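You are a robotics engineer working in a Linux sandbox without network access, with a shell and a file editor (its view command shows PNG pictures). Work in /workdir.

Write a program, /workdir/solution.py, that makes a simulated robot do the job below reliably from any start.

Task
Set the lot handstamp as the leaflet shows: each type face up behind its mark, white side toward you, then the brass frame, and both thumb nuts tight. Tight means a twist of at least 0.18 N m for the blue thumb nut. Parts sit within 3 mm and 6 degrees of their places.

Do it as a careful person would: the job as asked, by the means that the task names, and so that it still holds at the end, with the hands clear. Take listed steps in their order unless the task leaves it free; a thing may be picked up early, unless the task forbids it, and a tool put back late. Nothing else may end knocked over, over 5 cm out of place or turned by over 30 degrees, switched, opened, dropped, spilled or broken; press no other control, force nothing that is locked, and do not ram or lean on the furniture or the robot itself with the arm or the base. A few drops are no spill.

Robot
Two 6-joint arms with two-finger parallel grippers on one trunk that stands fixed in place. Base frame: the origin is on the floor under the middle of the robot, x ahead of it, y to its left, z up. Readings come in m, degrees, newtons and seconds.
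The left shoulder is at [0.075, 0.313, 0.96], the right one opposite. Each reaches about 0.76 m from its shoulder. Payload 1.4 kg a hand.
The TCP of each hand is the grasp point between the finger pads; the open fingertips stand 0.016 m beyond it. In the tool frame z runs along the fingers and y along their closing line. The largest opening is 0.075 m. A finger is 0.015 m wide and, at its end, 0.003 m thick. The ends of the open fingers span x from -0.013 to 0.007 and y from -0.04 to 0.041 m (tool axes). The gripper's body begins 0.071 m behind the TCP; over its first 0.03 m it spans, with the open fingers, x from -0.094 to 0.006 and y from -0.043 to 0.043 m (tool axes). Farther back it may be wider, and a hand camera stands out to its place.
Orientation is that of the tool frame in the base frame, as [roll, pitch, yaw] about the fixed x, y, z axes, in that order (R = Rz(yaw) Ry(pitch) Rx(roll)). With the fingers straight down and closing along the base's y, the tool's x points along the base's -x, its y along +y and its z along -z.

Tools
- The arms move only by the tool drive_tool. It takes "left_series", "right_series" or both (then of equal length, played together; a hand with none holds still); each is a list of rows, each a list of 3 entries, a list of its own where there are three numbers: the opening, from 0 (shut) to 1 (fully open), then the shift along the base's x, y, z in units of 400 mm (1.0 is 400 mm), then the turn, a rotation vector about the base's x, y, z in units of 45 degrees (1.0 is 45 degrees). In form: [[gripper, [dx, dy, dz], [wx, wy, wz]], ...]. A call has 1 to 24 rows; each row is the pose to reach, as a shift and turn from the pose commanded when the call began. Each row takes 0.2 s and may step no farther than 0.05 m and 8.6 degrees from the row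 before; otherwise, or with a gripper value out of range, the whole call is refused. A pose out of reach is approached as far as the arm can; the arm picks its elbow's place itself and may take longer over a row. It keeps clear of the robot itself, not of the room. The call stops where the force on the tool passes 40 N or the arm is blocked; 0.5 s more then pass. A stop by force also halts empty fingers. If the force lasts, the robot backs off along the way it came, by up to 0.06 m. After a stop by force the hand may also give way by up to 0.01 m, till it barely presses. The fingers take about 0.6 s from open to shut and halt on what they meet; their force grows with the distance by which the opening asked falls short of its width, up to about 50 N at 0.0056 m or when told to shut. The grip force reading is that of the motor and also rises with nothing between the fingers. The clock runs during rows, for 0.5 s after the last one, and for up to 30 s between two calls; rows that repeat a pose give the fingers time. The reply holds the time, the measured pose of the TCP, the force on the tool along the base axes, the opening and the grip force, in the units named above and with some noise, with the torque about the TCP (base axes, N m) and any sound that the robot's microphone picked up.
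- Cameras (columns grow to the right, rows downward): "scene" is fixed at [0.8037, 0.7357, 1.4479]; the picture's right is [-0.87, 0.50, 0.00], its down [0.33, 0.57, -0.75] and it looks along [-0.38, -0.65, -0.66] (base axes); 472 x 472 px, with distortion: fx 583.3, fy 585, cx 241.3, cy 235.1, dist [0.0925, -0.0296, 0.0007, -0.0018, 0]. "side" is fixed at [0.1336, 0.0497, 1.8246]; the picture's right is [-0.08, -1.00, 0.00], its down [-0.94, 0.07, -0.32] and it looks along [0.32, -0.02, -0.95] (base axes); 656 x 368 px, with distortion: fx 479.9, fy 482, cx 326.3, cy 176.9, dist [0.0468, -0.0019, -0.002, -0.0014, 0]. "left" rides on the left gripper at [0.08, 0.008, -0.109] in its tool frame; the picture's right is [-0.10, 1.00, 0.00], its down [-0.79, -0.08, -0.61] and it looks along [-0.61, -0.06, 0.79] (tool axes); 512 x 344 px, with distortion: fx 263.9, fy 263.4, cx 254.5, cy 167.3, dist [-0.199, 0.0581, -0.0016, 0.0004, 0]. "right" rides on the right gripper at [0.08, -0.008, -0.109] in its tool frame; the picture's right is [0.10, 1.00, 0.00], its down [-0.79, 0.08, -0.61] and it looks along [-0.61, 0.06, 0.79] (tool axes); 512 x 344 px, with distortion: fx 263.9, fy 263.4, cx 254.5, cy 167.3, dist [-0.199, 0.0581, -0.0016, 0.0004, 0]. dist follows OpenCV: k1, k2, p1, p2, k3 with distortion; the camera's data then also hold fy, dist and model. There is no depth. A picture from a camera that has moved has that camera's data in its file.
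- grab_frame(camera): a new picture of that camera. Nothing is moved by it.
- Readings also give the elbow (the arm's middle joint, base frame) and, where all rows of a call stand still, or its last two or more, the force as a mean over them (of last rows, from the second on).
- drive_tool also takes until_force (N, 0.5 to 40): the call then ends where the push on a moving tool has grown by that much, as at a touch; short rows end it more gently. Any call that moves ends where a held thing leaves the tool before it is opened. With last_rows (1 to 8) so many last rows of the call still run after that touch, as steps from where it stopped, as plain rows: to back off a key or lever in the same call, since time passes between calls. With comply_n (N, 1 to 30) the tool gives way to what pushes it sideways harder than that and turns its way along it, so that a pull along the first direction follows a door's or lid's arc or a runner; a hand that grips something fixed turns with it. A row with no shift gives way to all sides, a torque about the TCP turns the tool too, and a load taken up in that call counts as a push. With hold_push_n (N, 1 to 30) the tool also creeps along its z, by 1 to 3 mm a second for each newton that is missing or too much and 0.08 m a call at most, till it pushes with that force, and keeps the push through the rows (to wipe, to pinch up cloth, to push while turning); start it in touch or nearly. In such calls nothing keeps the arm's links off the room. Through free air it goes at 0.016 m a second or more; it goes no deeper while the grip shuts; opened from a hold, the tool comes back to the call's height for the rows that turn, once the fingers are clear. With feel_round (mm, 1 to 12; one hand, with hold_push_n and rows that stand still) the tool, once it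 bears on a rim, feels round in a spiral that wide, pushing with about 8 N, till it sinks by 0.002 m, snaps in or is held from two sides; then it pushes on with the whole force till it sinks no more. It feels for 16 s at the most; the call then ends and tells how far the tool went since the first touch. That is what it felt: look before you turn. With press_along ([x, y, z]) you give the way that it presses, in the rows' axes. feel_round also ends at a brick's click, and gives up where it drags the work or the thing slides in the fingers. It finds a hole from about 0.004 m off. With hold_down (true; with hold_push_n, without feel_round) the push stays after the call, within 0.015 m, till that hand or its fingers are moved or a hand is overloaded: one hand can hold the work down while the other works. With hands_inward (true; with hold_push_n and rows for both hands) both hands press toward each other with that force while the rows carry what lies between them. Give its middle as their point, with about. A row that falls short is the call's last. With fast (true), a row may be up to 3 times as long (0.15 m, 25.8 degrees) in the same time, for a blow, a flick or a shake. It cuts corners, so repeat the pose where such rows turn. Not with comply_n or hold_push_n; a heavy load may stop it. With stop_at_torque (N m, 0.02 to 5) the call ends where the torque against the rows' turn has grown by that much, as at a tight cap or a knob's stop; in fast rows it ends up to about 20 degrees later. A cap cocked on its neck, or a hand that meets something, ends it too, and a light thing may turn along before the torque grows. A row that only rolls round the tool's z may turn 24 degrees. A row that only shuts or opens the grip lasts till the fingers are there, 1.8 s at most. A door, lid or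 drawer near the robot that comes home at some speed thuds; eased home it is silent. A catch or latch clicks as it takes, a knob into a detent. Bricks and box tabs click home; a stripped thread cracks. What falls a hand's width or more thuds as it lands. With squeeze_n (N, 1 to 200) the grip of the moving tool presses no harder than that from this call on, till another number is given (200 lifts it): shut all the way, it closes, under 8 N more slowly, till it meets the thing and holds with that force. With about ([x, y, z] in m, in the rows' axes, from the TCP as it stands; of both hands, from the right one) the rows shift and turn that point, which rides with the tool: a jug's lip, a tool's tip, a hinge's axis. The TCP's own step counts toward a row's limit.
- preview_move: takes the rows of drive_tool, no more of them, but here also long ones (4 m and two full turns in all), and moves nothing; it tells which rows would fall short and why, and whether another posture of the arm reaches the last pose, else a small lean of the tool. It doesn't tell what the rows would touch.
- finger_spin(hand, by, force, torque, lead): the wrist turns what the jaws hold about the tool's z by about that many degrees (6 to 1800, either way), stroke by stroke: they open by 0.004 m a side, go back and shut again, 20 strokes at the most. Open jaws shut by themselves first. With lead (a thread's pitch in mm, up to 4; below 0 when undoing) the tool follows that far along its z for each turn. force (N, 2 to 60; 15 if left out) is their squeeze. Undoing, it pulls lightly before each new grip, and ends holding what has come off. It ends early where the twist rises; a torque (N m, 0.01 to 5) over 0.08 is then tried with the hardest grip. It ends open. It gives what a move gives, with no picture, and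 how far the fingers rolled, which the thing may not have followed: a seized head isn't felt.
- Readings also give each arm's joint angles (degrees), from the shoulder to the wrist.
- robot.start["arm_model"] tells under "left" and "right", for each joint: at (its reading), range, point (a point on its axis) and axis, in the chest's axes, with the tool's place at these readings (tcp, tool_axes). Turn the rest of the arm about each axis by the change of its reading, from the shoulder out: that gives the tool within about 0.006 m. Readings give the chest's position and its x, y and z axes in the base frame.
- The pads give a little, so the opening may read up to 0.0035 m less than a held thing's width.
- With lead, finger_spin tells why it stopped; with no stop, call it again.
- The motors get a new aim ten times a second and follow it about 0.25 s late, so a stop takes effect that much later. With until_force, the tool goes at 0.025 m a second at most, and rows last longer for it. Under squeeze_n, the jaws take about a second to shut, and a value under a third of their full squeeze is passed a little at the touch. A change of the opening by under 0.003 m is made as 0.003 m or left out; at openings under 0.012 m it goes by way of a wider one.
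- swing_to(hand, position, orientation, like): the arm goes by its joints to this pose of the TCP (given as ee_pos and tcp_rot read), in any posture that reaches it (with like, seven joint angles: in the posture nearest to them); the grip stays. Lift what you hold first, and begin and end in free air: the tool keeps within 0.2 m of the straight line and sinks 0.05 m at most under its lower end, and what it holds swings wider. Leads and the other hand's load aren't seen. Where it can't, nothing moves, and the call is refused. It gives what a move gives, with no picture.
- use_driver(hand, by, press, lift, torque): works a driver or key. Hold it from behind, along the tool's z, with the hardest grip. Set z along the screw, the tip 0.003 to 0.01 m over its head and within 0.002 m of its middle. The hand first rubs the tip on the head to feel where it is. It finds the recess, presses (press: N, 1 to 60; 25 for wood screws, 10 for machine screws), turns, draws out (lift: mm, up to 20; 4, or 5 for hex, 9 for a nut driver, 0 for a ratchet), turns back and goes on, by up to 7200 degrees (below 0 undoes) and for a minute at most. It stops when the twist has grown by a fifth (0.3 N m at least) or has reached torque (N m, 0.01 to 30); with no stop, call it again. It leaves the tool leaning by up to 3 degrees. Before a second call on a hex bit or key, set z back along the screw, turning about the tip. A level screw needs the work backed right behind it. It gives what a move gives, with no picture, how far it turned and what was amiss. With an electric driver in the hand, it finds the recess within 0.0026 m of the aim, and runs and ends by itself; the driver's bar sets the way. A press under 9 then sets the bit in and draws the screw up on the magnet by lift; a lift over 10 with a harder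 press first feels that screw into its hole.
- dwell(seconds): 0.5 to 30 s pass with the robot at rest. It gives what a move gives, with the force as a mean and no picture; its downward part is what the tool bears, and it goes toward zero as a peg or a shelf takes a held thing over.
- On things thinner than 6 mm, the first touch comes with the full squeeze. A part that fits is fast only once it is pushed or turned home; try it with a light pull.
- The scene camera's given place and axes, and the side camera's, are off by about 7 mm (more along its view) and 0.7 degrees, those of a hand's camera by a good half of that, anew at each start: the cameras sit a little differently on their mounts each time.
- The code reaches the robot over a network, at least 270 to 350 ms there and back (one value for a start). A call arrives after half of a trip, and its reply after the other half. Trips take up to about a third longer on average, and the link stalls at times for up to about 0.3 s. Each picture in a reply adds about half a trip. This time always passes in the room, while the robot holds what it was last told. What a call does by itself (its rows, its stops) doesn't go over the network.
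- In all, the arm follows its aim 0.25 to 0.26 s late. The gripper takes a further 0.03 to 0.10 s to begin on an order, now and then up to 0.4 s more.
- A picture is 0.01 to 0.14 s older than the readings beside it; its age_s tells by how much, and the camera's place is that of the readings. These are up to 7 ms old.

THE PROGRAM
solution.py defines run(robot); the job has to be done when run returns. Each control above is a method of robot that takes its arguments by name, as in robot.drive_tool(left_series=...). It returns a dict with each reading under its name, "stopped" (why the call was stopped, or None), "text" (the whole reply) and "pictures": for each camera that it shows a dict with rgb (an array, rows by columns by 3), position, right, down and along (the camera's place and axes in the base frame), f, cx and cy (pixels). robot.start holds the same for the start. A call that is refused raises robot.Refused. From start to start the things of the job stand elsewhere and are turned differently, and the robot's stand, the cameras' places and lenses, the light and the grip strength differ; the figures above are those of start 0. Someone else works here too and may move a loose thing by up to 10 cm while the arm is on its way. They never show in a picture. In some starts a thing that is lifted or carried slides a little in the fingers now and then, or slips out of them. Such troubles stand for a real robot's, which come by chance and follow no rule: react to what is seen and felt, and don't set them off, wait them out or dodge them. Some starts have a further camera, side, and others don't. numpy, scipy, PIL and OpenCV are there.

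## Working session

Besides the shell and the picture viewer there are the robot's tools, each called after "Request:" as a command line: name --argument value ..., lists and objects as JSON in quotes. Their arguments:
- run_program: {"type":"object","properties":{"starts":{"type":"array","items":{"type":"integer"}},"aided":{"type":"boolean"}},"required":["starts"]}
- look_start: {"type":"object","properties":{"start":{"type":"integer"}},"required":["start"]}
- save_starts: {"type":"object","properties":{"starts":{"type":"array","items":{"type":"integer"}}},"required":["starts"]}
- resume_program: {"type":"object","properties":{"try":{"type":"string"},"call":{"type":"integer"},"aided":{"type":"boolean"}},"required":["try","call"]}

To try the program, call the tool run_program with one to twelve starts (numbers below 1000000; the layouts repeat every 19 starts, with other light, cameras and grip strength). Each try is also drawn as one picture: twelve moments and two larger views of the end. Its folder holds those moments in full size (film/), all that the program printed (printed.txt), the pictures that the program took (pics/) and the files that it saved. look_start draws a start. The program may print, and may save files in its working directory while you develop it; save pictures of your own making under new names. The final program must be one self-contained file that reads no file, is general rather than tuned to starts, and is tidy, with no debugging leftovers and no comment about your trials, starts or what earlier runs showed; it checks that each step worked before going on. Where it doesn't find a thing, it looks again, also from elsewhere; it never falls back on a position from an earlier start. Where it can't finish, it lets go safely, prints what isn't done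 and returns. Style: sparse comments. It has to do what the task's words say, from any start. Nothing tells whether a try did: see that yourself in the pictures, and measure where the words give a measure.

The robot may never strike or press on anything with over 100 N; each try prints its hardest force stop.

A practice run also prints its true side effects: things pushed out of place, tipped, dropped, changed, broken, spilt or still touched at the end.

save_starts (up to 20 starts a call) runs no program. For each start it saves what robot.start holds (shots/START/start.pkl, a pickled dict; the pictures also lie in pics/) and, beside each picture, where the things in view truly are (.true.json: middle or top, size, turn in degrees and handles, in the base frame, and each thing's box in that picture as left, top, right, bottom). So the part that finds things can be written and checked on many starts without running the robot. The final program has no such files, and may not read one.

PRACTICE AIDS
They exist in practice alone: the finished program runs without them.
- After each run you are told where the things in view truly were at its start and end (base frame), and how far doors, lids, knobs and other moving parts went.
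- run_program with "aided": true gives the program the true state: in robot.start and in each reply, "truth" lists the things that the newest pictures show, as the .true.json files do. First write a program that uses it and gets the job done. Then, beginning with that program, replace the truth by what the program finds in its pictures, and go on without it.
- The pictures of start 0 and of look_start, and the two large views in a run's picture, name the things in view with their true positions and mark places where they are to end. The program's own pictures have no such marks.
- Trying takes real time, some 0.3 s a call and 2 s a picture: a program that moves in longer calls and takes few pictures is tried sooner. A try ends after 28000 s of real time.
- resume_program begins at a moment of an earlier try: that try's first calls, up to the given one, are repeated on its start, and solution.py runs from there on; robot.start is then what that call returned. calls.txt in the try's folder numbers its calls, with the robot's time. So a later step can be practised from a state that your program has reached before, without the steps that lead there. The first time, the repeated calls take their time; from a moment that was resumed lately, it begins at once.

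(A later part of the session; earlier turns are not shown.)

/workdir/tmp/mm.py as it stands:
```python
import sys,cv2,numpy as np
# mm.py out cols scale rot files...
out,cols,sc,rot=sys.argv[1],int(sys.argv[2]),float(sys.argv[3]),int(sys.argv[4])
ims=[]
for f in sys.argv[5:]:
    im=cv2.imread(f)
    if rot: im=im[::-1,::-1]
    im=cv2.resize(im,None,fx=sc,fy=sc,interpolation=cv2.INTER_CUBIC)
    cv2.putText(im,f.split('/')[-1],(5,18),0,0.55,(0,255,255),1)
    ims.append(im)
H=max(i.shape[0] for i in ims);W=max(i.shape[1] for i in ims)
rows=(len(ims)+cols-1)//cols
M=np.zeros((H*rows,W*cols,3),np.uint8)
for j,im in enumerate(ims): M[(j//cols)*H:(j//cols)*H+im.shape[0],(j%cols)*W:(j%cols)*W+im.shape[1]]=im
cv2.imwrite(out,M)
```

```bash
cd /workdir; cat src/g_job.py
```

```text
# ---------------------------------------------------------------- handling

RELAY_COST, DETOUR_COST = 6, 40
NO_WAY = np.inf, None, None, None
SQUEEZES = {'type': 20, 'nut': 25, 'frame': 200}
WEIGHTS = {'type': 0, 'nut': 0, 'frame': 4.4}
# A type enters the slot tipped forward by this many degrees.
TIP = 4


class Handler(Bench):
    """Takes parts, passes them on and sets them down."""

    def __init__(self, robot):
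        super().__init__(robot)
        self.used_spots, self.troubled = [], False

    def options(self, body, T, seating, most=10, without=()):
        """The cheapest ways to take a thing from a pose or to seat it there: (cost, arm, grip)."""
        grips = [g for g in grips_for(body.kind) if g.seats or not seating]
        obstacles, options = self.obstacles(body, *without), []
        tools = T @ np.array([g.tool for g in grips])
        for arm in self.arms:
            costs = reach_costs(arm, tools)
            if seating and body.kind == 'type':
                costs = np.maximum(costs, reach_costs(arm, nudged(T, np.r_[0, 0, 0, Y * TIP * DEG]) @ inv(T) @ tools))
            costs, ways = costs + [g.cost + self.grudges[arm, g] for g in grips] + self.whims(len(grips)), []
            for k in np.argsort(costs):
                if np.isinf(costs[k]) or len(ways) >= most and costs[k] > sorted(w[0] for w in ways)[most - 1]:
                    break
                ways.append((costs[k] + room_cost(arm, obstacles, tools[k], grips[k], seating), arm, grips[k]))
            options += sorted((w for w in ways if np.isfinite(w[0])), key=by_first)[:most]
        return sorted(options, key=by_first)

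    def spots(self, body):
        """Free places where a thing can be set down, to be taken anew."""
        if body.kind == 'frame':
            spots = [yawed((x, y, TABLE), a) for x in (-125, -110) for y in range(-200, 201, 40) for a in (-10, 0, 10)]
        else:
            spots = [yawed((x, y, z), a) for x, z in ((-112, TABLE), (-56, 0)) for y in range(-120, 121, 40)
                     for a in range(0, 360, 30)]
        obstacles, outline = self.obstacles(body), body.outline[body.outline[:, 2] < 2] + 12 * Z
        return np.array([T for T in spots if obstacles.distance(carried(T, outline)).min() > 9])

    def relay(self, body, takes, seats, spots, best=NO_WAY):
        """The best way by a spot, if it beats `best`. Where one spot won't do, it leads toward the middle."""
        obstacles = self.obstacles(body)
        if not takes or not len(spots):
            return best
        there = np.array([cost + reach_costs(arm, spots @ grip.down) for cost, arm, grip in takes])
        back = np.array([cost + reach_costs(arm, spots @ grip.tool) for cost, arm, grip in seats]
                        + [DETOUR_COST + np.abs(yaw_of(spots)) / 15 + np.abs(spots[:, 1, 3]) / 20])
        totals = RELAY_COST + there[:, None] + back + np.abs(spots[:, 1, 3]) / 200 + (spots[:, 2, 3] < 0) / 2
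        totals += self.whims(len(spots))

        @functools.cache
        def room(arm, grip, spot, down):
            return room_cost(arm, obstacles, spots[spot] @ (grip.down if down else grip.tool), grip)

        for i, k, spot in zip(*np.unravel_index(np.argsort(totals, None), totals.shape)):
            if not totals[i, k, spot] < best[0] - 1:
                break
            cost = totals[i, k, spot] + room(*takes[i][1:], spot, True)
            if cost < best[0] and k < len(seats):
                cost += room(*seats[k][1:], spot, False)
            best = min(best, (cost, *takes[i][1:], spots[spot]), key=by_first)
        return best

    def by_spot(self, body, takes, seats=(), best=NO_WAY):
        """Like `relay`; a fallen type that can't be stood up at once is laid down where it can."""
        spots = self.spots(body)
        best = self.relay(body, takes, seats, spots, best)
        if best is not NO_WAY or body.kind != 'type' or body.standing_type or not len(spots):
            return best
        takes = [(cost, arm, dataclasses.replace(grip, down=None)) for cost, arm, grip in takes]
        for attitude in sorted(body.attitudes(), key=lambda T: -T[2, :3] @ body.T[2, :3]):
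            rightings = [(reach_costs(arm, spots @ grip.down).min(), arm, grip) for arm in self.arms
                         for grip in grips_for('type') if not grip.seats and (attitude @ grip.tool)[2, 2] < -0.6]
            best = self.relay(body, takes, rightings, spots @ attitude)
            if best is not NO_WAY:
                break
        return best

    def plan(self, body, goal):
        """The cost and the first move of the best way to a goal: arm, grip, and a spot if it goes by one."""
        obstacles, poses = self.obstacles(body), body.poses_alike()
        seats, best, chosen = self.options(body, goal, True, 40), NO_WAY, body.T
        for seat_cost, arm, grip in seats:
            if seat_cost > min(best[0], seats[0][0] + 10):
                break
            for cost, T in zip(seat_cost + reach_costs(arm, poses @ grip.tool), poses):
                if cost < best[0] and (cost := cost + room_cost(arm, obstacles, T @ grip.tool, grip)) < best[0]:
                    best, chosen = (cost, arm, grip, None), T
        if seats and best[0] > RELAY_COST + seats[0][0]:
            takes = self.options(body, body.T, False, 10 if body.T[2, 2] > 0.9 else 40)
            best = self.by_spot(body, takes, seats[:10], best)
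        if best[3] is None:
            body.T = chosen
        return best

    def pick(self, arm, body, grip):
        self.grudges[arm, grip] += 3
        self.use(arm)
        self.travel(arm, shifted(body.T @ grip.tool, Z * 45), grip.opening)
        share = 0
        for height, within in ((21, 2), (0, 1.2)):
            self.take_stock(arm)
            share = max(share - 0.1, self.found.get(body, (0, 0))[1])
            if body not in self.bodies or height == 0 and share < 0.4:
                body.sure = False
                raise Trouble('the %s is not where it was' % body.name)
            if np.isinf(room_cost(arm, self.obstacles(body), body.T @ grip.tool, grip)):
                raise Trouble('no room for the fingers at the ' + body.name)
            arm.settle(shifted(body.T @ grip.tool, Z * height), within)
        arm.set_opening(0, may_stop=True, squeeze_n=SQUEEZES[body.kind])
        if not -4.5 < arm.opening - grip.width < 2.5:
            arm.set_opening(grip.opening)
            self.forget(body)
            raise Trouble('missed the ' + body.name)

        def between_pads(tool):
            return nudged(inv(grip.tool), gap(inv(tool) @ body.T, inv(grip.tool)) * (1, 0, 1, 0, 1, 0))

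        body.T = nudged(body.T, gap(arm.tool @ between_pads(arm.tool), body.T) * (1, 1, 0, 0, 0, 1))
        body.doubt = spread((1, 1, 0.2), (0.7, 0.7, 1.5))
        with contextlib.suppress(Unseen):
            self.look(arm)
        arm.taken = arm.anchor = arm.grip = between_pads(arm.tool)
        arm.held, body.holder, arm.way, arm.burden = body, arm, grip, WEIGHTS[body.kind]
        arm.slide(shifted(arm.tool, Z * 45))
        self.look(arm)

    def put(self, arm, spot):
        body = arm.held

        def resting():
            tool = spot @ arm.way.down @ inv(arm.grip @ arm.way.tool)
            lowest = np.vstack([carried(arm.grip, body.outline), finger_points(arm.opening, [17], 5)])
            return shifted(tool, Z * (carried(spot, body.outline)[:, 2].min() - carried(tool, lowest)[:, 2].min()))

        self.travel(arm, shifted(resting(), Z * 35))
        self.take_stock(arm)
        arm.slide(shifted(resting(), Z * 5))
        arm.slide(shifted(resting(), -Z), 3)
        self.release(arm, 14)
        self.used_spots.append(spot[:3, 3])
        body.sure = body.name != UNREAD and body.T[:3, 2] @ spot[:3, 2] > 0.9
        body.T = nudged(spot, gap(body.T, spot) * (1, 1, 0, 0, 0, 1))
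        body.doubt = ON_GROUND
        arm.slide(shifted(arm.tool, Z * 45))
        self.take_stock(arm)

    @staticmethod
    def release(arm, extra):
        if arm.burden:
            arm.unload()
        arm.held.holder = None
        arm.held = None
        arm.set_opening(arm.opening + extra)

    def in_the_way(self, body):
        """A loose part that keeps the hands from a thing, if there is one; spare types come last."""
        points = carried(body.T, body.outline)
        others = sorted((b for b in self.loose() if b is not body and (self.whim > 1 or not b.spare)),
                        key=lambda b: Boxes(b.solid.placed(b.T)).distance(points).min() + 30 * b.spare)
        for count, other in enumerate([None] + others[:5]):
            if self.options(body, body.T, False, 1, others[:count]):
                return other

    def fetch(self, name, goal):
        """Gets a part into a hand that can seat it at its goal."""
        for _ in range(7):
            body = self.find(name, goal[:3, 3])
            _, arm, grip, spot = self.plan(body, goal)
            if arm:
                self.pick(arm, body, grip)
                if spot is None:
                    return arm
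                self.put(arm, spot)
            elif other := self.in_the_way(body):
                self.move_aside(other)
            else:
                body.sure = False
                break
        raise Trouble('no way to take the ' + name)

    def set_aside(self, arm):
        _, _, grip, spot = self.by_spot(arm.held, [(0, arm, arm.way)])
        if spot is None:
            raise Trouble('nowhere to put the ' + arm.held.name)
        arm.way = grip
        self.put(arm, spot)

    def move_aside(self, body):
        _, arm, grip, spot = self.by_spot(body, self.options(body, body.T, False, 40))
        if arm is None:
            raise Trouble('no way to take the ' + body.name)
        self.pick(arm, body, grip)
        self.put(arm, spot)

    def clear_hand(self):
        """Brings the working hand up and empty."""
        arm = self.active or self.arms[0]
        arm.aim_anew()
        if arm.held:
            arm.set_opening(0, 3, may_stop=True)
            if arm.opening < arm.way.width - 6:
                self.forget(arm.held)
                arm.held, arm.burden = None, 0
        if not arm.held and arm.asked == 0:
            arm.set_opening(arm.opening + 12)
        if arm.tool[2, 3] < 90 and not arm.slide(shifted(arm.tool, Z * 40), may_stop=True):
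            arm.slide(shifted(arm.tool, (-25, 0, 25)), may_stop=True)
        if arm.held:
            with contextlib.suppress(Unseen):
                self.look(arm)
            self.set_aside(arm)

    def persist(self, step, *arguments, tries=8):
        """Repeats a step till it works."""
        self.grudges.clear()
        for arm in self.arms:
            arm.caution = 0
        for attempt in range(tries):
            self.whim = attempt
            try:
                if attempt:
                    self.clear_hand()
                return step(*arguments)
            except Exception as trouble:
                print('Trouble:', trouble)
                self.troubled = True
                if attempt == tries - 1:
                    raise

    def doubt_line(self):
        """Allows for the seated types being pushed along their slot."""
        for body in self.bodies:
            if body.seated and body.kind == 'type':
                body.doubt = spread((0.2, 1.5, 0.1), 0.4)

    def work(self, arm, poses, pace):
        """Takes the held thing through some poses that may lie beyond what it touches."""
        tools = [arm.tool] + [T @ inv(arm.grip) for T in poses]
        paces = np.broadcast_to(pace, len(poses))
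        arm.follow(np.vstack([arm.line(a, b, p, False) for a, b, p in zip(tools, tools[1:], paces)]))

    def ease_down(self, arm, goal, ledges):
        """Works the held thing down to its goal on the block, past the ledges that it may land on.

        Each ledge is given by its height, the height at which it is passed, and where along the block its gap lies.
        """
        def at(x, y, z):
            return self.block.T @ goal @ pose((x, y, z)) @ inv(arm.grip)

        def off():
            return (inv(self.block.T @ goal) @ arm.held.T)[:3, 3]

        def passes(top, below, along):
            arm.tremble([at(0, along, z) for z in np.linspace(off()[2], top - 2, int(abs(off()[2] - top)) + 2)],
                        strength=0.8, fade=4)
            centre, rows = np.array([0, along]), np.arange(18)
            for radius in (0, 1.3, 2.2, 3, 1.7):
                if off()[2] < below:
                    break
                angles = rows * 0.5 + self.rng.uniform(0, 2 * np.pi)
                ring = radius * np.interp(rows, (0, 3, 15, 17), (0, 1, 1, 0)) * [np.cos(angles), np.sin(angles)]
                push = np.minimum(rows / 3, 1) * (2 + 0.3 * arm.burden)
                arm.tremble([at(*xy, top - 2) for xy in centre + ring.T], -push[:, None] * Z, 0.8, 5)
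                centre = np.clip(centre - 0.6 * (off()[:2] - (0, along)), -3, 3)
            return off()[2] < below

        def rise(height):
            arm.tremble([at(0, 0, z) for z in np.linspace(off()[2], height, 8)], strength=0.7, fade=4)
            return off()[2]

        hover, along = ledges[0][0] + 7, ledges[0][2]
        self.travel(arm, at(0, along, hover + 16))
        self.look(arm)
        for _ in range(6):
            for _ in range(2):
                arm.poise(at(0, along, hover), tries=2)
                self.look(arm)
            self.doubt_line()
            if all(passes(*ledge) for ledge in ledges):
                with contextlib.suppress(Unseen):
                    self.look(arm)
                if off()[2] < ledges[-1][1] + 1:
                    return
            height = off()[2]
            if rise(height + 5) < height + 2.2 and arm.held.kind == 'nut':
                # The thread has caught it.
                rise(height)
                return
            rise(hover + 2)
        raise Trouble('the %s would not go on' % arm.held.name)


# --------------------------------------------------------------------- job

NUT_OPENING, THREAD = 42, 1.0
# Twists in N m that count as tight, stroke by stroke; they allow for the friction in the readings.
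TWISTS = 0.45, 0.45, 0.4, 0.36, 0.33
NUT_SEAT = BLOCK_TOP + FRAME_THICK


class Job(Handler):
    def __init__(self, robot):
        super().__init__(robot)
        self.side, self.line, self.frame, self.nuts, self.tight = 1, [], None, {}, set()
        self.inspected = False

    def slot_place(self, count, side):
        """The pose of a type in a row that is packed from the slot's end toward -side."""
        return self.block.T @ pose((0, side * ((count + 0.5) * TYPE_WIDTH - SLOT_END), SLOT_FLOOR))

    def place_of(self, body):
        """For planning the line counts as packed, since each new type pushes it together."""
        return self.slot_place(self.line.index(body), self.side) if body in self.line else body.T

    def choose_side(self):
        """Chooses the end of the slot to begin at."""
< truncated line 325 >
        for side in (1, -1):
            poses, costs[side] = {body: body.T for body in types.values()}, 0
            for count, glyph in enumerate(LINE[::side]):
                costs[side] += min(self.plan(types[glyph], self.slot_place(count, side))[0], 100)
                types[glyph].T = self.slot_place(count, side)
            for body, T in poses.items():
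                body.T = T
        self.side = min(costs, key=costs.get)

    def seat_type(self):
        """Sets the next type down along its neighbour."""
        count, side = len(self.line), self.side

        def at(x, y, z, tip=TIP):
            return self.slot_place(count, side) @ pose((x, side * y, z), turn(Y * tip * DEG))

        def off():
            return (inv(at(0, 0, 0, 0)) @ body.T)[:3, 3] * (1, side, 1)

        arm = self.fetch('type ' + LINE[::side][count], at(0, 0, 0, 0))
        body = arm.held
        self.travel(arm, at(-2, 5, 44) @ inv(arm.grip))
        self.look(arm)
        for more in range(5):
            arm.settle(at(-2, 4, 17) @ inv(arm.grip), 1.5, 2)
            self.look(arm)
            along, press = (-0.5 - more if count else 5), -2 - more
            self.work(arm, [at(-2.5, along, 14), at(-2.5, along, 6), at(6 + more, along, 5), at(2, -1, press)], (3, 3, 2, 3))
            if off()[2] < 6.5 + 0.4 * more:
                self.work(arm, [at(1, -1, press, 0), at(0, -5, press - 1, 0)], (4, 2))
                self.look(arm)
                # A type that has slid in the fingers seems too high or too far along.
                if off()[2] < min(2.5 + 1.5 * more, 6.5) and -6 < off()[1] < 2.5 + more:
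                    break
        else:
            raise Trouble('the %s would not go into the slot' % body.name)
        self.release(arm, 9)
        body.T = at(0, np.clip(off()[1], 0, 1), 0, 0)
        body.doubt, body.seated = spread((0.2, 0.7, 0.1), 0.4), True
        self.line.append(body)
        arm.slide(shifted(arm.tool, Z * 40))

    def add_type(self):
        if self.whim:
            self.check_line()
        if len(self.line) < len(LINE):
            self.clear_block('type ' + LINE[::self.side][len(self.line)])
            self.seat_type()
            self.look(self.active)
            if self.offset(self.line[-1]) is None:
                self.check_line()

    def offset(self, body):
        """How far along the slot the last picture shows a type from its mark; None unless it sits right."""
        mark = self.block.T @ pose((0, (LINE.index(body.name[-1]) - 3.5) * PITCH, SLOT_FLOOR))
        face = Face(self.view, body.T[:3, 3] + FACE * Z)
        _, fit, T = face.best(face.like(body.name, mark, 20))
        off = gap(inv(mark) @ T, pose())
        reads_right = self.frame or face.lead(body.name, mark) > -0.03
        if fit > 0.7 and reads_right and abs(off[0]) < 1.8 and abs(off[1]) < 4.5:
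            body.T = mark @ pose(off[1] * Y)
            return off[1]

    def offsets(self, types):
        """The offsets of some seated types, from as many views from the front as it takes."""
        offsets = [None] * len(types)
        for whim in (0, 4, 8):
            unread = [body for body, offset in zip(types, offsets) if offset is None]
            if unread:
                self.look(self.view_from(np.mean([b.middle for b in unread], 0) + 12 * Z, 50, facing=0, whim=whim))
                offsets = [self.offset(body) if offset is None else offset for body, offset in zip(types, offsets)]
        return offsets

    def check_line(self):
        """Reads the line; from the first type on that doesn't sit right, its types count as loose again."""
        offsets, wrong = self.offsets(self.line), []
        while None in offsets:
            body = self.line.pop()
            body.seated, body.sure = False, True
            if offsets.pop() is None:
                wrong.append(body.name)
                self.forget(body)
        for name in wrong:
            print('Trouble: the %s does not sit right' % name)
            self.find(name)

    def clear_block(self, wanted):
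        """Moves what lies loose on the block away, unless it is just the part wanted next."""
        strays = [body for body in self.loose() if (np.abs(body.middle[:2]) < (30, 115)).all()]
        if [body.name for body in strays] != [wanted]:
            for body in sorted(strays, key=lambda b: -self.side * b.middle[1]):
                self.move_aside(body)

    def set_line(self):
        self.persist(self.choose_side)
        for _ in range(3 * len(LINE)):
            self.persist(self.add_type)
            if len(self.line) == len(LINE):
                self.persist(self.check_line)
            if len(self.line) == len(LINE):
                return
        raise Trouble('the line does not read right')

    def lay_frame(self):
        goal = pose(Z * BLOCK_TOP)
        self.clear_block(FRAME)
        arm = self.fetch(FRAME, self.block.T @ goal)
        frame = arm.held
        middle = np.mean([(inv(self.block.T) @ self.line[end].T)[1, 3] for end in (0, -1)])
        self.ease_down(arm, goal, [(24.5, 21, middle), (18, 14.5, 0), (0, 4, 0)])
        self.release(arm, 10)
        frame.T = self.block.T @ goal
        arm.slide(shifted(arm.tool, Z * 45))
        return frame

    def set_frame(self):
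        def sits():
            return np.abs(carried(inv(self.block.T) @ frame.T, frame.outline) - frame.outline - BLOCK_TOP * Z).max() < 2.5

        frame = self.find(FRAME)
        if not sits():
            frame = self.lay_frame()
        frame.doubt, self.block.doubt = spread((0.7, 0.7, 1), (0.5, 0.5, 0.4)), spread((1, 1, 0.05), (0.02, 0.02, 0.4))
        self.doubt_line()
        for whim in (0, 4, 8):
            self.look(self.view_from(frame.middle, 80, whim=whim) if whim else self.active)
            if self.found.get(frame, (0, 0))[1] > 0.55 and sits():
                self.frame, frame.seated = frame, True
                return
        self.forget(frame)
        raise Trouble('the frame does not lie flat on the block')

    def spread_line(self):
        """Shares the slot's play out by pushing half of the types along, so that none is left far from its mark."""
        for limit in (1.7, 1.7, 2, 2.3):
            offsets = self.offsets(self.line)
            if None in offsets or max(np.abs(offsets)) < limit:
                return
            way = -np.sign(max(offsets, key=abs))
            obstacles, grips = self.obstacles(*self.line), [g for g in grips_for('type') if g.seats]
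            tools = self.block.T @ pose((0, way * TYPE_WIDTH, SLOT_FLOOR + 2)) @ np.array([g.tool for g in grips])
            cost, arm, tool = min(((cost + grip.cost + room_cost(arm, obstacles, tool, grip), arm, tool) for arm in self.arms
                                   for cost, grip, tool in zip(reach_costs(arm, tools), grips, tools)), key=by_first)
            if np.isinf(cost):
                return
            self.use(arm)
            self.travel(arm, shifted(tool, Z * 30), 30)
            self.look(arm)
            arm.settle(tool, 1.2)
            arm.set_opening(0, squeeze_n=10)
            arm.slide(shifted(arm.tool, 12 * way * Y), 2, may_stop=True)
            arm.set_opening(26)
            self.doubt_line()
            arm.slide(shifted(arm.tool, Z * 35))

    def start_nut(self, stud):
        goal = pose((0, stud, STUD_TOP))
        arm = self.fetch(NUT, shifted(self.block.T @ goal, -4 * Z))
        nut = arm.held
        self.ease_down(arm, goal, [(0, -2.6, 0)])
        self.release(arm, 16)
        nut.T, nut.doubt, nut.seated = shifted(self.block.T @ goal, Z * -3.8), spread((0.7, 0.7, 1), 0.3), True
        self.nuts[stud] = nut
        arm.slide(shifted(arm.tool, Z * 30))

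    def strokes_for(self, centre):
        """The arm, tilt and yaws of the longest stroke that can be made round a stud."""
        obstacles = self.obstacles(self.block, self.frame, *self.nuts.values())
        yaws, best = np.arange(-180, 181, 10), (0, None)
        for arm, tilt in itertools.product(self.arms, (0, 10, 20, 30, 40, -10, -20, -30)):
            tools = pose(centre) @ np.array([nut_grip(yaw, tilt) for yaw in yaws])
            good = reach_costs(arm, tools) < 2.5
            good[good] = clearance(arm, obstacles, tools[good], NUT_OPENING) > 2
            for run in (list(run) for ok, run in itertools.groupby(yaws, dict(zip(yaws, good)).get) if ok):
                run = run[max(len(run) - 18, 0) // 2:][:18]
                merit = run[-1] - run[0] - abs(tilt) / 2 + 15 * (arm is self.active)
                if len(run) > 2:
                    best = max(best, (merit, arm, tilt, run[-1], run[0]), key=by_first)
        if best[1] is None:
            raise Trouble('no room to turn a nut')
        return best[1:]

    def fit_nut(self, stud):
        """Starts a nut on a stud, runs it down with light strokes and tightens it."""
        def seat():
            return carried(self.block.T, np.array([[0, stud, NUT_SEAT]]))[0]

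        def at(yaw):
            return pose(np.r_[seat()[:2], nut.T[2, 3]]) @ nut_grip(yaw, tilt)

        def sweep(begin, end, lift=0):
            tools = np.array([at(yaw) for yaw in np.linspace(begin, end, abs(end - begin) // 7 + 2)])
            return arm.joints_for(shifted(tools, Z * lift))[0]

        def twist():
            return arm.reply[arm.side + '_wrist_torque'][2]

        def give_up(why):
            self.forget(self.nuts.pop(stud))
            raise Trouble('the nut ' + why)

        def gauge():
            for _ in range(3):
                nut.doubt = spread((0.5, 0.5, 1), 0.2)
                self.look(arm)
                sight, miss = unit(nut.T[:3, 3] + NUT_THICK * Z - self.view.place), seat() - nut.T[:3, 3]
                if self.found.get(nut, (0, 0))[1] > 0.45 and norm(miss[:2]) < 5:
                    nut.T = shifted(nut.T, sight * (miss[:2] @ sight[:2]) / (sight[:2] @ sight[:2] + 0.03))
                    return nut.T[2, 3] - seat()[2]
            give_up('is not on its stud')

        def stroke():
            """A light stroke: how far it went, and whether the nut held it back."""
            arm.set_opening(0, 1, may_stop=True, squeeze_n=10)
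            # A nut that was taken too low must not be lifted off its stud.
            low = min(gap(arm.tool, at(first))[2] + 1, 0)
            whole = arm.follow(sweep(first, last, low), may_stop=True, stop_at_torque=0.1)
            if whole:
                idle.append(twist())
            end = min(range(first, last - 1, -2), key=lambda yaw: norm(gap(arm.tool, at(yaw))[3:]))
            arm.set_opening(NUT_OPENING, 1)
            nut.T = shifted(nut.T, -Z * np.clip(nut.T[2, 3] - seat()[2], 0, (first - end) / 360 * THREAD))
            arm.follow(sweep(end, first))
            return first - end, not whole or idle[-1] > np.median(idle) + 0.1

        def hard_stroke():
            """A short stroke with the hardest grip; gives the twist that the nut bore."""
            arm.set_opening(0, 1, may_stop=True, squeeze_n=200)
            felt = [0]
            for yaw in range(first - 3, max(last, first - 36) - 1, -3):
                arm.send(np.tile(arm.aim_for(at(yaw)), (2, 1)), 0, may_stop=True)
                felt.append(twist() - np.median(idle))
                if felt[-1] > TWISTS[0] or arm.opening < 22 or norm(gap(arm.tool, at(yaw))[:2]) > 5:
                    break
            arm.set_opening(NUT_OPENING, 1)
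            arm.follow(sweep(yaw, first))
            return max(felt)

        def tighten():
            for enough in TWISTS:
                felt = hard_stroke()
                if felt > enough or felt < 0.15:
                    break
            return felt > enough

        if stud not in self.nuts:
            self.start_nut(stud)
        nut = self.nuts[stud]
        arm, tilt, first, last = self.strokes_for(seat())
        self.use(arm)
        self.travel(arm, shifted(at(first), Z * 30), NUT_OPENING)
        gauge()
        arm.settle(at(first), 1.2)
        idle, turned, gauged = [0], 0, [(0, gauge())]
        while turned < 12 * 360:
            angle, snug = stroke()
            turned += max(angle, 30)
            if snug or turned > gauged[-1][0] + 330:
                gauged.append((turned, gauge()))
                height = gauged[-1][1]
                stalled = [turned - then for then, was in gauged if was < height + 0.5][0]
                if height < 2.2 + 0.3 * self.whim and (snug or stalled > 330) and tighten():
                    self.tight.add(stud)
                    arm.slide(shifted(arm.tool, Z * 35))
                    return
                if height > 4 and stalled > 900:
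                    give_up('does not take the thread')
        raise Trouble('the nut does not get tight')

    def inspect(self):
        if any(offset is None or abs(offset) > 3 for offset in self.offsets(self.line)):
            raise Trouble('the line does not read right')

    def put_back(self, name):
        """Stands a spare type in its place again if it was moved aside, turned or knocked over."""
        home = self.homes[name]
        for _ in range(3):
            self.take_stock(self.view_from(home[:3, 3] + 20 * Z, 55))
            body = self.find(name, home[:3, 3])
            shift, swing = norm(np.split(gap(body.T, home), 2), axis=1)
            # One that somebody else has shifted stays where it is.
            if swing < 20 * DEG and (shift < 30 or all(norm(body.T[:3, 3] - spot) > 25 for spot in self.used_spots)):
                return
            self.put(self.fetch(name, home), home)
        raise Trouble('the %s is not back in its place' % name)

    def do(self):
        self.persist(self.survey, tries=1)
        self.set_line()
        for step in (self.set_frame, self.spread_line, self.inspect):
            self.persist(step)
        for stud in (STUD_Y, -STUD_Y):
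            self.persist(self.fit_nut, stud)
        for name in list(self.homes) if self.troubled else ():
            self.persist(self.put_back, name, tries=4)
        self.persist(self.inspect, tries=3)
        self.inspected = True

    def leave(self):
        arm = self.active
        if arm:
                self.persist(self.clear_hand)
            if arm.held:
                arm.slide(shifted(arm.tool, -Z * arm.tool[2, 3]), may_stop=True, until_force=6)
                self.release(arm, 14)
            self.persist(self.park, arm)

    def undone(self):
        missing = ['type ' + glyph for glyph in LINE[::self.side][len(self.line):]]
        missing += ['the brass frame'] * (self.frame is None) + ['a tight thumb nut'] * (2 - len(self.tight))
        return missing or ['the last check'] * (not self.inspected)


def run(robot):
    job = Job(robot)
    for stage in (job.do, job.leave):
        try:
            stage()
        except Exception as trouble:
            print('Stopped:', trouble)
    print('Not done: ' + ', '.join(job.undone()) if job.undone() else 'The handstamp is set.')
```

```bash
cd /workdir; cat tmp/relook.py; cat src/c_vision2.py; python tmp/mm.py tmp/v.png 2 1.5 0 runs/061_start270/k022.jpg runs/061_start270/k023.jpg runs/061_start270/k024.jpg runs/061_start270/k028.jpg
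```

```text
exec(open('/workdir/tmp/fake.py').read())
class StubArm:
    held=None
    def __init__(s,p): s.p=p; s.mount=p['mount']; s.side=p['side']; s.opening=p['opening']; s.tint=p['tint']; s.tool=p['tool']; s.extra=0; s.grip=s.anchor=s.taken=p['grip']
    def picture(s):
        v=View(s.p['pic'],s.tool@s.mount); v.hide_hand(s.tool,s.opening); return v
    def camera_doubt(s): return s.p['doubt']+s.extra*spread(4,1)+1e-9*np.eye(6)
    def distrust(s): s.extra+=1
    def learn(s,T,d): s.tool=T@inv(s.mount)
    def carry(s): pass
def load(f):
    p=pickle.load(open(f,'rb')); j=Job.__new__(Job); j.rng=np.random.default_rng(0); j.found={}; j.last_seen={}; j.line=[]; j.frame=None; j.bodies=[]; arm=StubArm(p)
    for name,T,doubt,held,seated in p['bodies']:
        b={'board':make_board,'block':make_block,'leaflet':make_leaflet}[name]() if name in('board','block','leaflet') else make_type(name[-1],T) if name.startswith('type') else make_nut(T) if name.endswith('nut') else make_frame(T)
        b.T,b.doubt,b.seated,b.sure=T,doubt,seated,True
        if held: b.holder=arm; arm.held=b
        j.bodies.append(b)
    j.board,j.block,j.leaflet=j.bodies[:3]; j.block.print_edges=p['marks']
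    return j,arm,p
if __name__=='__main__':
    for f in sys.argv[1:]:
        j,arm,p=load(f+'.pkl')
        try: j.look(arm)
        except Unseen: pass
        print(f,'%.2f'%j.share,s6(gap(arm.tool,p['tool'])),' '.join('%s:%d/%d'%(b.name.split()[-1],100*x[1],x[0]) for b,x in j.found.items()))
# ----------------------------------------------------------------- finding

def camera_pose(picture):
    axes = np.transpose([picture[k] for k in ('right', 'down', 'along')])
    return pose(np.array(picture['position']) * 1000, Rotation.from_matrix(axes).as_matrix())


def red_spots(view, distance, most):
    """Pixels of the small red patches that may be type faces about that far away."""
    r, g, b = np.moveaxis(np.log(view.smooth + 10), -1, 0)
    scale = view.focal[0] / distance
    red = cv2.GaussianBlur(r - g - 0.35 * np.maximum(g - b, 0), (0, 0), max(3 * scale, 1))
    size = int(12 * scale) * 2 + 1
    rise = cv2.morphologyEx(red, cv2.MORPH_TOPHAT, np.ones((2 * size + 1,) * 2))
    peak = (rise >= cv2.dilate(rise, np.ones((size, size)))) & (rise > 0.1) & (view.hidden == 0)
    rows, columns = np.nonzero(peak & (red > np.median(red) + 0.08))
    return np.c_[columns, rows][np.argsort(-rise[rows, columns])[:most]].astype(float)


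def find_board(view, level=750):
    """How many rack places a picture shows filled, and the work frame that this gives."""
    pixels = red_spots(view, (view.place[2] - level) / max(-view.T[2, 2], 0.4), 50)
    if len(pixels) < 4:
        return 0, None
    spots = (view.on_level(pixels, level) - view.place)[:, :2] @ (1, 1j)
    places = RACK_PLACES @ (1, 1j)
    a, b = np.nonzero(np.triu(np.abs(places - places[:, None]) > 80))
    scale = (spots - spots[:, None])[..., None] / (places[b] - places[a])
    i, k, pair = np.nonzero((np.abs(np.abs(scale) - 1) < 0.15) & (np.abs(np.angle(scale)) < 30 * DEG))
    if not len(i):
        return 0, None
    guesses = spots[i, None] + scale[i, k, pair][:, None] * (places - places[a[pair], None])
    misses = np.abs(guesses[..., None] - spots)
    best = np.maximum(1 - (misses.min(2) / 14) ** 2, 0).sum(1).argmax()
    filled = misses[best].min(1) < 10
    scale, middle = np.polyfit(places[filled], spots[misses[best].argmin(1)[filled]], 1)
    origin = view.place + np.array([middle.real, middle.imag, level - view.place[2]]) / abs(scale) - FACE * Z
    both_sides = np.ptp(RACK_PLACES[filled, 1]) > 300
    return filled.sum() * (1 if both_sides else 0.6), yawed(origin, np.angle(scale) / DEG)


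def camera_guesses(view, doubt, marks, most=8):
    """Camera poses that put some expected type faces onto red patches."""
    expected, spots, guesses = view.T, red_spots(view, 250, 20), []
    marks = marks[view.shows(marks, -60)]
    if not len(spots) or not len(marks):
        return []
    uv = view.project(marks)
    rates = []
    for step in np.diag([0.1] * 3 + [1e-3] * 3):
        view.T = nudged(expected, step)
        rates.append((view.project(marks) - uv) / step.sum())
    view.T, J = expected, np.stack(rates, -1)
    for first in itertools.product(range(len(marks)), range(len(spots))):
        step, C, merit, pair, free = np.zeros(6), doubt, 0, first, np.ones((len(marks), len(spots)), bool)
        while True:
            miss = spots - (uv + J @ step)[:, None]
            S = inv(J @ C @ np.swapaxes(J, 1, 2) + 9 * np.eye(2))
            surprise = np.where(free, np.einsum('mni,mij,mnj->mn', miss, S, miss), np.inf)
            m, n = pair or np.unravel_index(surprise.argmin(), surprise.shape)
            if surprise[m, n] > 14:
                break
            gain = C @ J[m].T @ S[m]
            step, C, merit = step + gain @ miss[m, n], C - gain @ J[m] @ C, merit + 14 - surprise[m, n]
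            pair, free[m], free[:, n] = None, False, False
        if merit:
            guesses.append((-round(merit, 1), len(guesses), nudged(expected, step)))
    return [T for _, _, T in sorted({g[0]: g for g in guesses}.values())[:most]]


def board_tint(view, bodies):
    """The logarithms of the lit board's colour in a camera."""
    scene = Boxes([b for body in bodies for b in body.looks.placed(body.T)])
    rows, columns = (8 * index for index in np.nonzero(view.hidden[::8, ::8] == 0))
    reach, first, normal = scene.cast(view.place, view.rays(np.c_[columns, rows]))
    on_board = np.isfinite(reach) & (scene.material[first] == MATERIALS.index('board')) & (normal[:, 2] > 0.7)
    logs = np.log(view.smooth[rows[on_board], columns[on_board]] + 10)
    return np.median(logs[logs.mean(1) >= np.median(logs.mean(1))], 0)


def paints(view, tint):
    """How much each pixel looks like each material of the parts, from -1 to 1."""
    r, g, b = np.moveaxis(np.log(view.smooth + 10) - tint, -1, 0)
    level = (r + g + b) / 3
    around = cv2.morphologyEx(level, cv2.MORPH_CLOSE, np.ones((61, 61)))
    red = (r - g - 0.35 * np.maximum(g - b, 0) - 0.25) / 0.15
    glare = np.minimum((view.smooth[..., :2].min(-1) - 235) / 15, 0.25)
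    blue, brass = (b - g - 0.42) / 0.15, np.maximum((g - b - 0.5) / 0.1, glare)
    cool = cv2.GaussianBlur(b - r, (0, 0), 1.3)
    # The table's yellow falls on the flanks of what lies on it.
    cast = 0.25 * view.mapped(lambda pixels: view.on_level(pixels, TABLE)[:, 0] < -72, 4)
    dark = np.minimum.reduce([(-0.9 - level) / 0.3, (around - level - 0.5) / 0.2, (cool + cast + 0.03) / 0.12])
    sheen = np.minimum((-0.2 - level) / 0.3, (cool - 0.2) / 0.1)
    black = np.minimum(np.maximum(dark.clip(max=0.7), sheen), -blue).clip(max=1)
    white = np.minimum((level + 1.1) / 0.3, (b - g + cast - 0.03) / 0.06)
    maps = {'type': black, 'label': white, 'red': red, 'unsure': np.maximum(red, black - 0.55), 
            'nut': np.maximum(blue, np.where(cast > 0, black.clip(max=0.1), -1)), 'hole': blue, 'metal': -blue, 'brass': brass}
    return np.clip([maps.get(material, 0 * r) for material in MATERIALS], -1, 1)


def likeness(view, paint, body, poses):
    """For each pose, the pixels that speak for a body there less those against, and all that it covers."""
    points, normals, materials = body.skin
    placed = carried(poses, points)
    sight = view.place - placed
    facing = (normals @ np.swapaxes(poses[:, :3, :3], 1, 2) * sight).sum(-1)
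    uv = np.clip(np.round(view.project(placed)).astype(int), 0, np.array(paint.shape[:0:-1]) - 1)
    far = norm(sight, axis=-1)
    shown = view.shows(placed, 1) & (far < view.depths[uv[..., 1], uv[..., 0]] + 12)
    pixels = np.maximum(facing, 0) / far ** 3 * view.focal[0] ** 2 * shown
    return (pixels * paint[materials, uv[..., 1], uv[..., 0]]).sum(1), pixels.sum(1)


def fit_shape(sights, body, seeds, back, sizes, rng):
    """Seeks the pose that is most like some painted views. `back` is the body's pose in the seeds' frame."""
    poses = np.array(seeds)
    for shrink in (1, 1, 0.6, 0.35, 0.2, 0.1, 0):
        support, covered = np.sum([likeness(*sight, body, poses @ back) for sight in sights], 0)
        k = support.argmax()
        steps = np.vstack([np.zeros(6), rng.normal(0, shrink, (60, 6)) * sizes])
        poses = poses[k] @ np.array([nudged(np.eye(4), step) for step in steps])
    return support[k], support[k] / (covered[k] + 1), poses[0] @ back


def patches(mask, least):
    """The middle pixels of a mask's patches, the largest first."""
    joined = cv2.morphologyEx(mask.astype(np.uint8), cv2.MORPH_CLOSE, np.ones((3, 3)))
    stats = cv2.connectedComponentsWithStats(joined)[2][1:]
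    return [s[:2] + (s[2:4] - 1) / 2 for s in sorted(stats, key=lambda s: -s[4]) if s[4] >= least]


def face_grid(half):
    return 0.4 * np.moveaxis(np.mgrid[-half:half + 1, -half:half + 1, :1][..., 0], 0, -1)


@functools.cache
def face_patterns():
    """Pictures of all faces at all yaws, and for each yaw the window that the type's top fills."""
    faces = np.zeros((len(Face.YAWS), len(GLYPHS), 45, 45), np.float32)
    for (k, yaw), (g, strokes) in itertools.product(enumerate(Face.YAWS), enumerate(GLYPHS.values())):
        canvas = np.zeros((225, 225), np.uint8)
        lines = [np.round(s @ turn(Z * yaw * DEG)[:2, :2] * 200 + 1792).astype(np.int32) for s in strokes]
        cv2.polylines(canvas, lines, False, 255, 25, shift=4)
        faces[k, g] = cv2.resize(canvas, (45, 45), interpolation=cv2.INTER_AREA)
    windows = [(np.abs(face_grid(22) @ turn(Z * yaw * DEG)) < (7.7, 6.5, 1)).all(-1).ravel() for yaw in Face.YAWS]
    return faces, np.float32(windows)


class Face:
    """What the top of an upright type near a place reads as, its white side included."""

    YAWS = np.arange(0, 360, 4)
    NAMES = np.array(['type ' + glyph for glyph in GLYPHS])

    def __init__(self, view, place):
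        self.place = place
        red = view.sample(view.project(place + face_grid(32)), view.smooth[..., 0] - view.smooth[..., 1])
        light = cv2.GaussianBlur(cv2.dilate(red, cv2.getStructuringElement(cv2.MORPH_ELLIPSE, (13, 13))), (0, 0), 3)
        red = 100 * red / np.maximum(light, 0.4 * max(light[20:-20, 20:-20].max(), 5))
        shifts = np.lib.stride_tricks.sliding_window_view(red, (45, 45)).reshape(-1, 45 * 45).T
        blur = sum(np.exp(-0.5 * norm(view.project(place + face_grid(7) + z * Z) - view.project(place), axis=-1) ** 2)
                   for z in (-0.6, 0, 0.6))
        faces, windows = face_patterns()
        counts = windows.sum(1, keepdims=True)
        faces = cv2.filter2D(faces.reshape(-1, 45), -1, blur).reshape(len(faces), len(GLYPHS), -1)
        faces = unit(windows[:, None] * (faces - faces @ (windows / counts)[..., None]))
        sizes = np.sqrt(np.maximum(windows @ shifts ** 2 - (windows @ shifts) ** 2 / counts, 1))
        self.maps = np.tensordot(faces, shifts, 1) / sizes[:, None]
        self.fits = self.maps.max(2)
        self.fits += 0.05 * self.white_sides(view, self.best()[2][:3, 3])[:, None]
        self.name, self.fit, self.T = self.best()

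    def best(self, allowed=True):
        """The name, fit and pose of the type that fits best."""
        k, g = np.unravel_index(np.where(allowed, self.fits, -1).argmax(), self.fits.shape)
        foot = self.place + face_grid(10).reshape(-1, 3)[self.maps[k, g].argmax()] - FACE * Z
        return str(self.NAMES[g]), self.maps[k, g].max(), yawed(foot, self.YAWS[k])

    def like(self, name, T, degrees):
        return (self.NAMES == name) & (np.abs((self.YAWS - yaw_of(T) + 180) % 360 - 180) < degrees)[:, None]

    def lead(self, name, T):
        """By how much a type of a name, turned as in a pose, fits better than any other."""
        return self.fits[self.like(name, T, 9)].max(initial=0) - self.fits[~self.like(name, T, 40)].max()

    def white_sides(self, view, foot):
        """For each yaw, from -1 to 1, how well the flank toward the camera agrees with it."""
        turns = np.array([yawed(foot, yaw) for yaw in self.YAWS])
        flank = carried(turns, np.array(list(itertools.product([-8], range(-4, 5, 2), range(10, 31, 2))), float))
        shade = np.log(view.sample(view.project(flank)).mean(-1).clip(0) + 10).reshape(len(turns), 5, -1)
        contrast = np.percentile(shade[..., 5:], 70, (1, 2)) - np.percentile(shade[..., :3], 30, (1, 2))
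        facing = -turns[:, :3, 0] @ unit(view.place - foot - 25 * Z)
        white = np.clip((contrast - 0.6) / 0.3, -1, 1) * np.clip(5 * facing - 1, 0, 1) * view.shows(flank).all(1)
        return white - np.roll(white, len(white) // 2)
```

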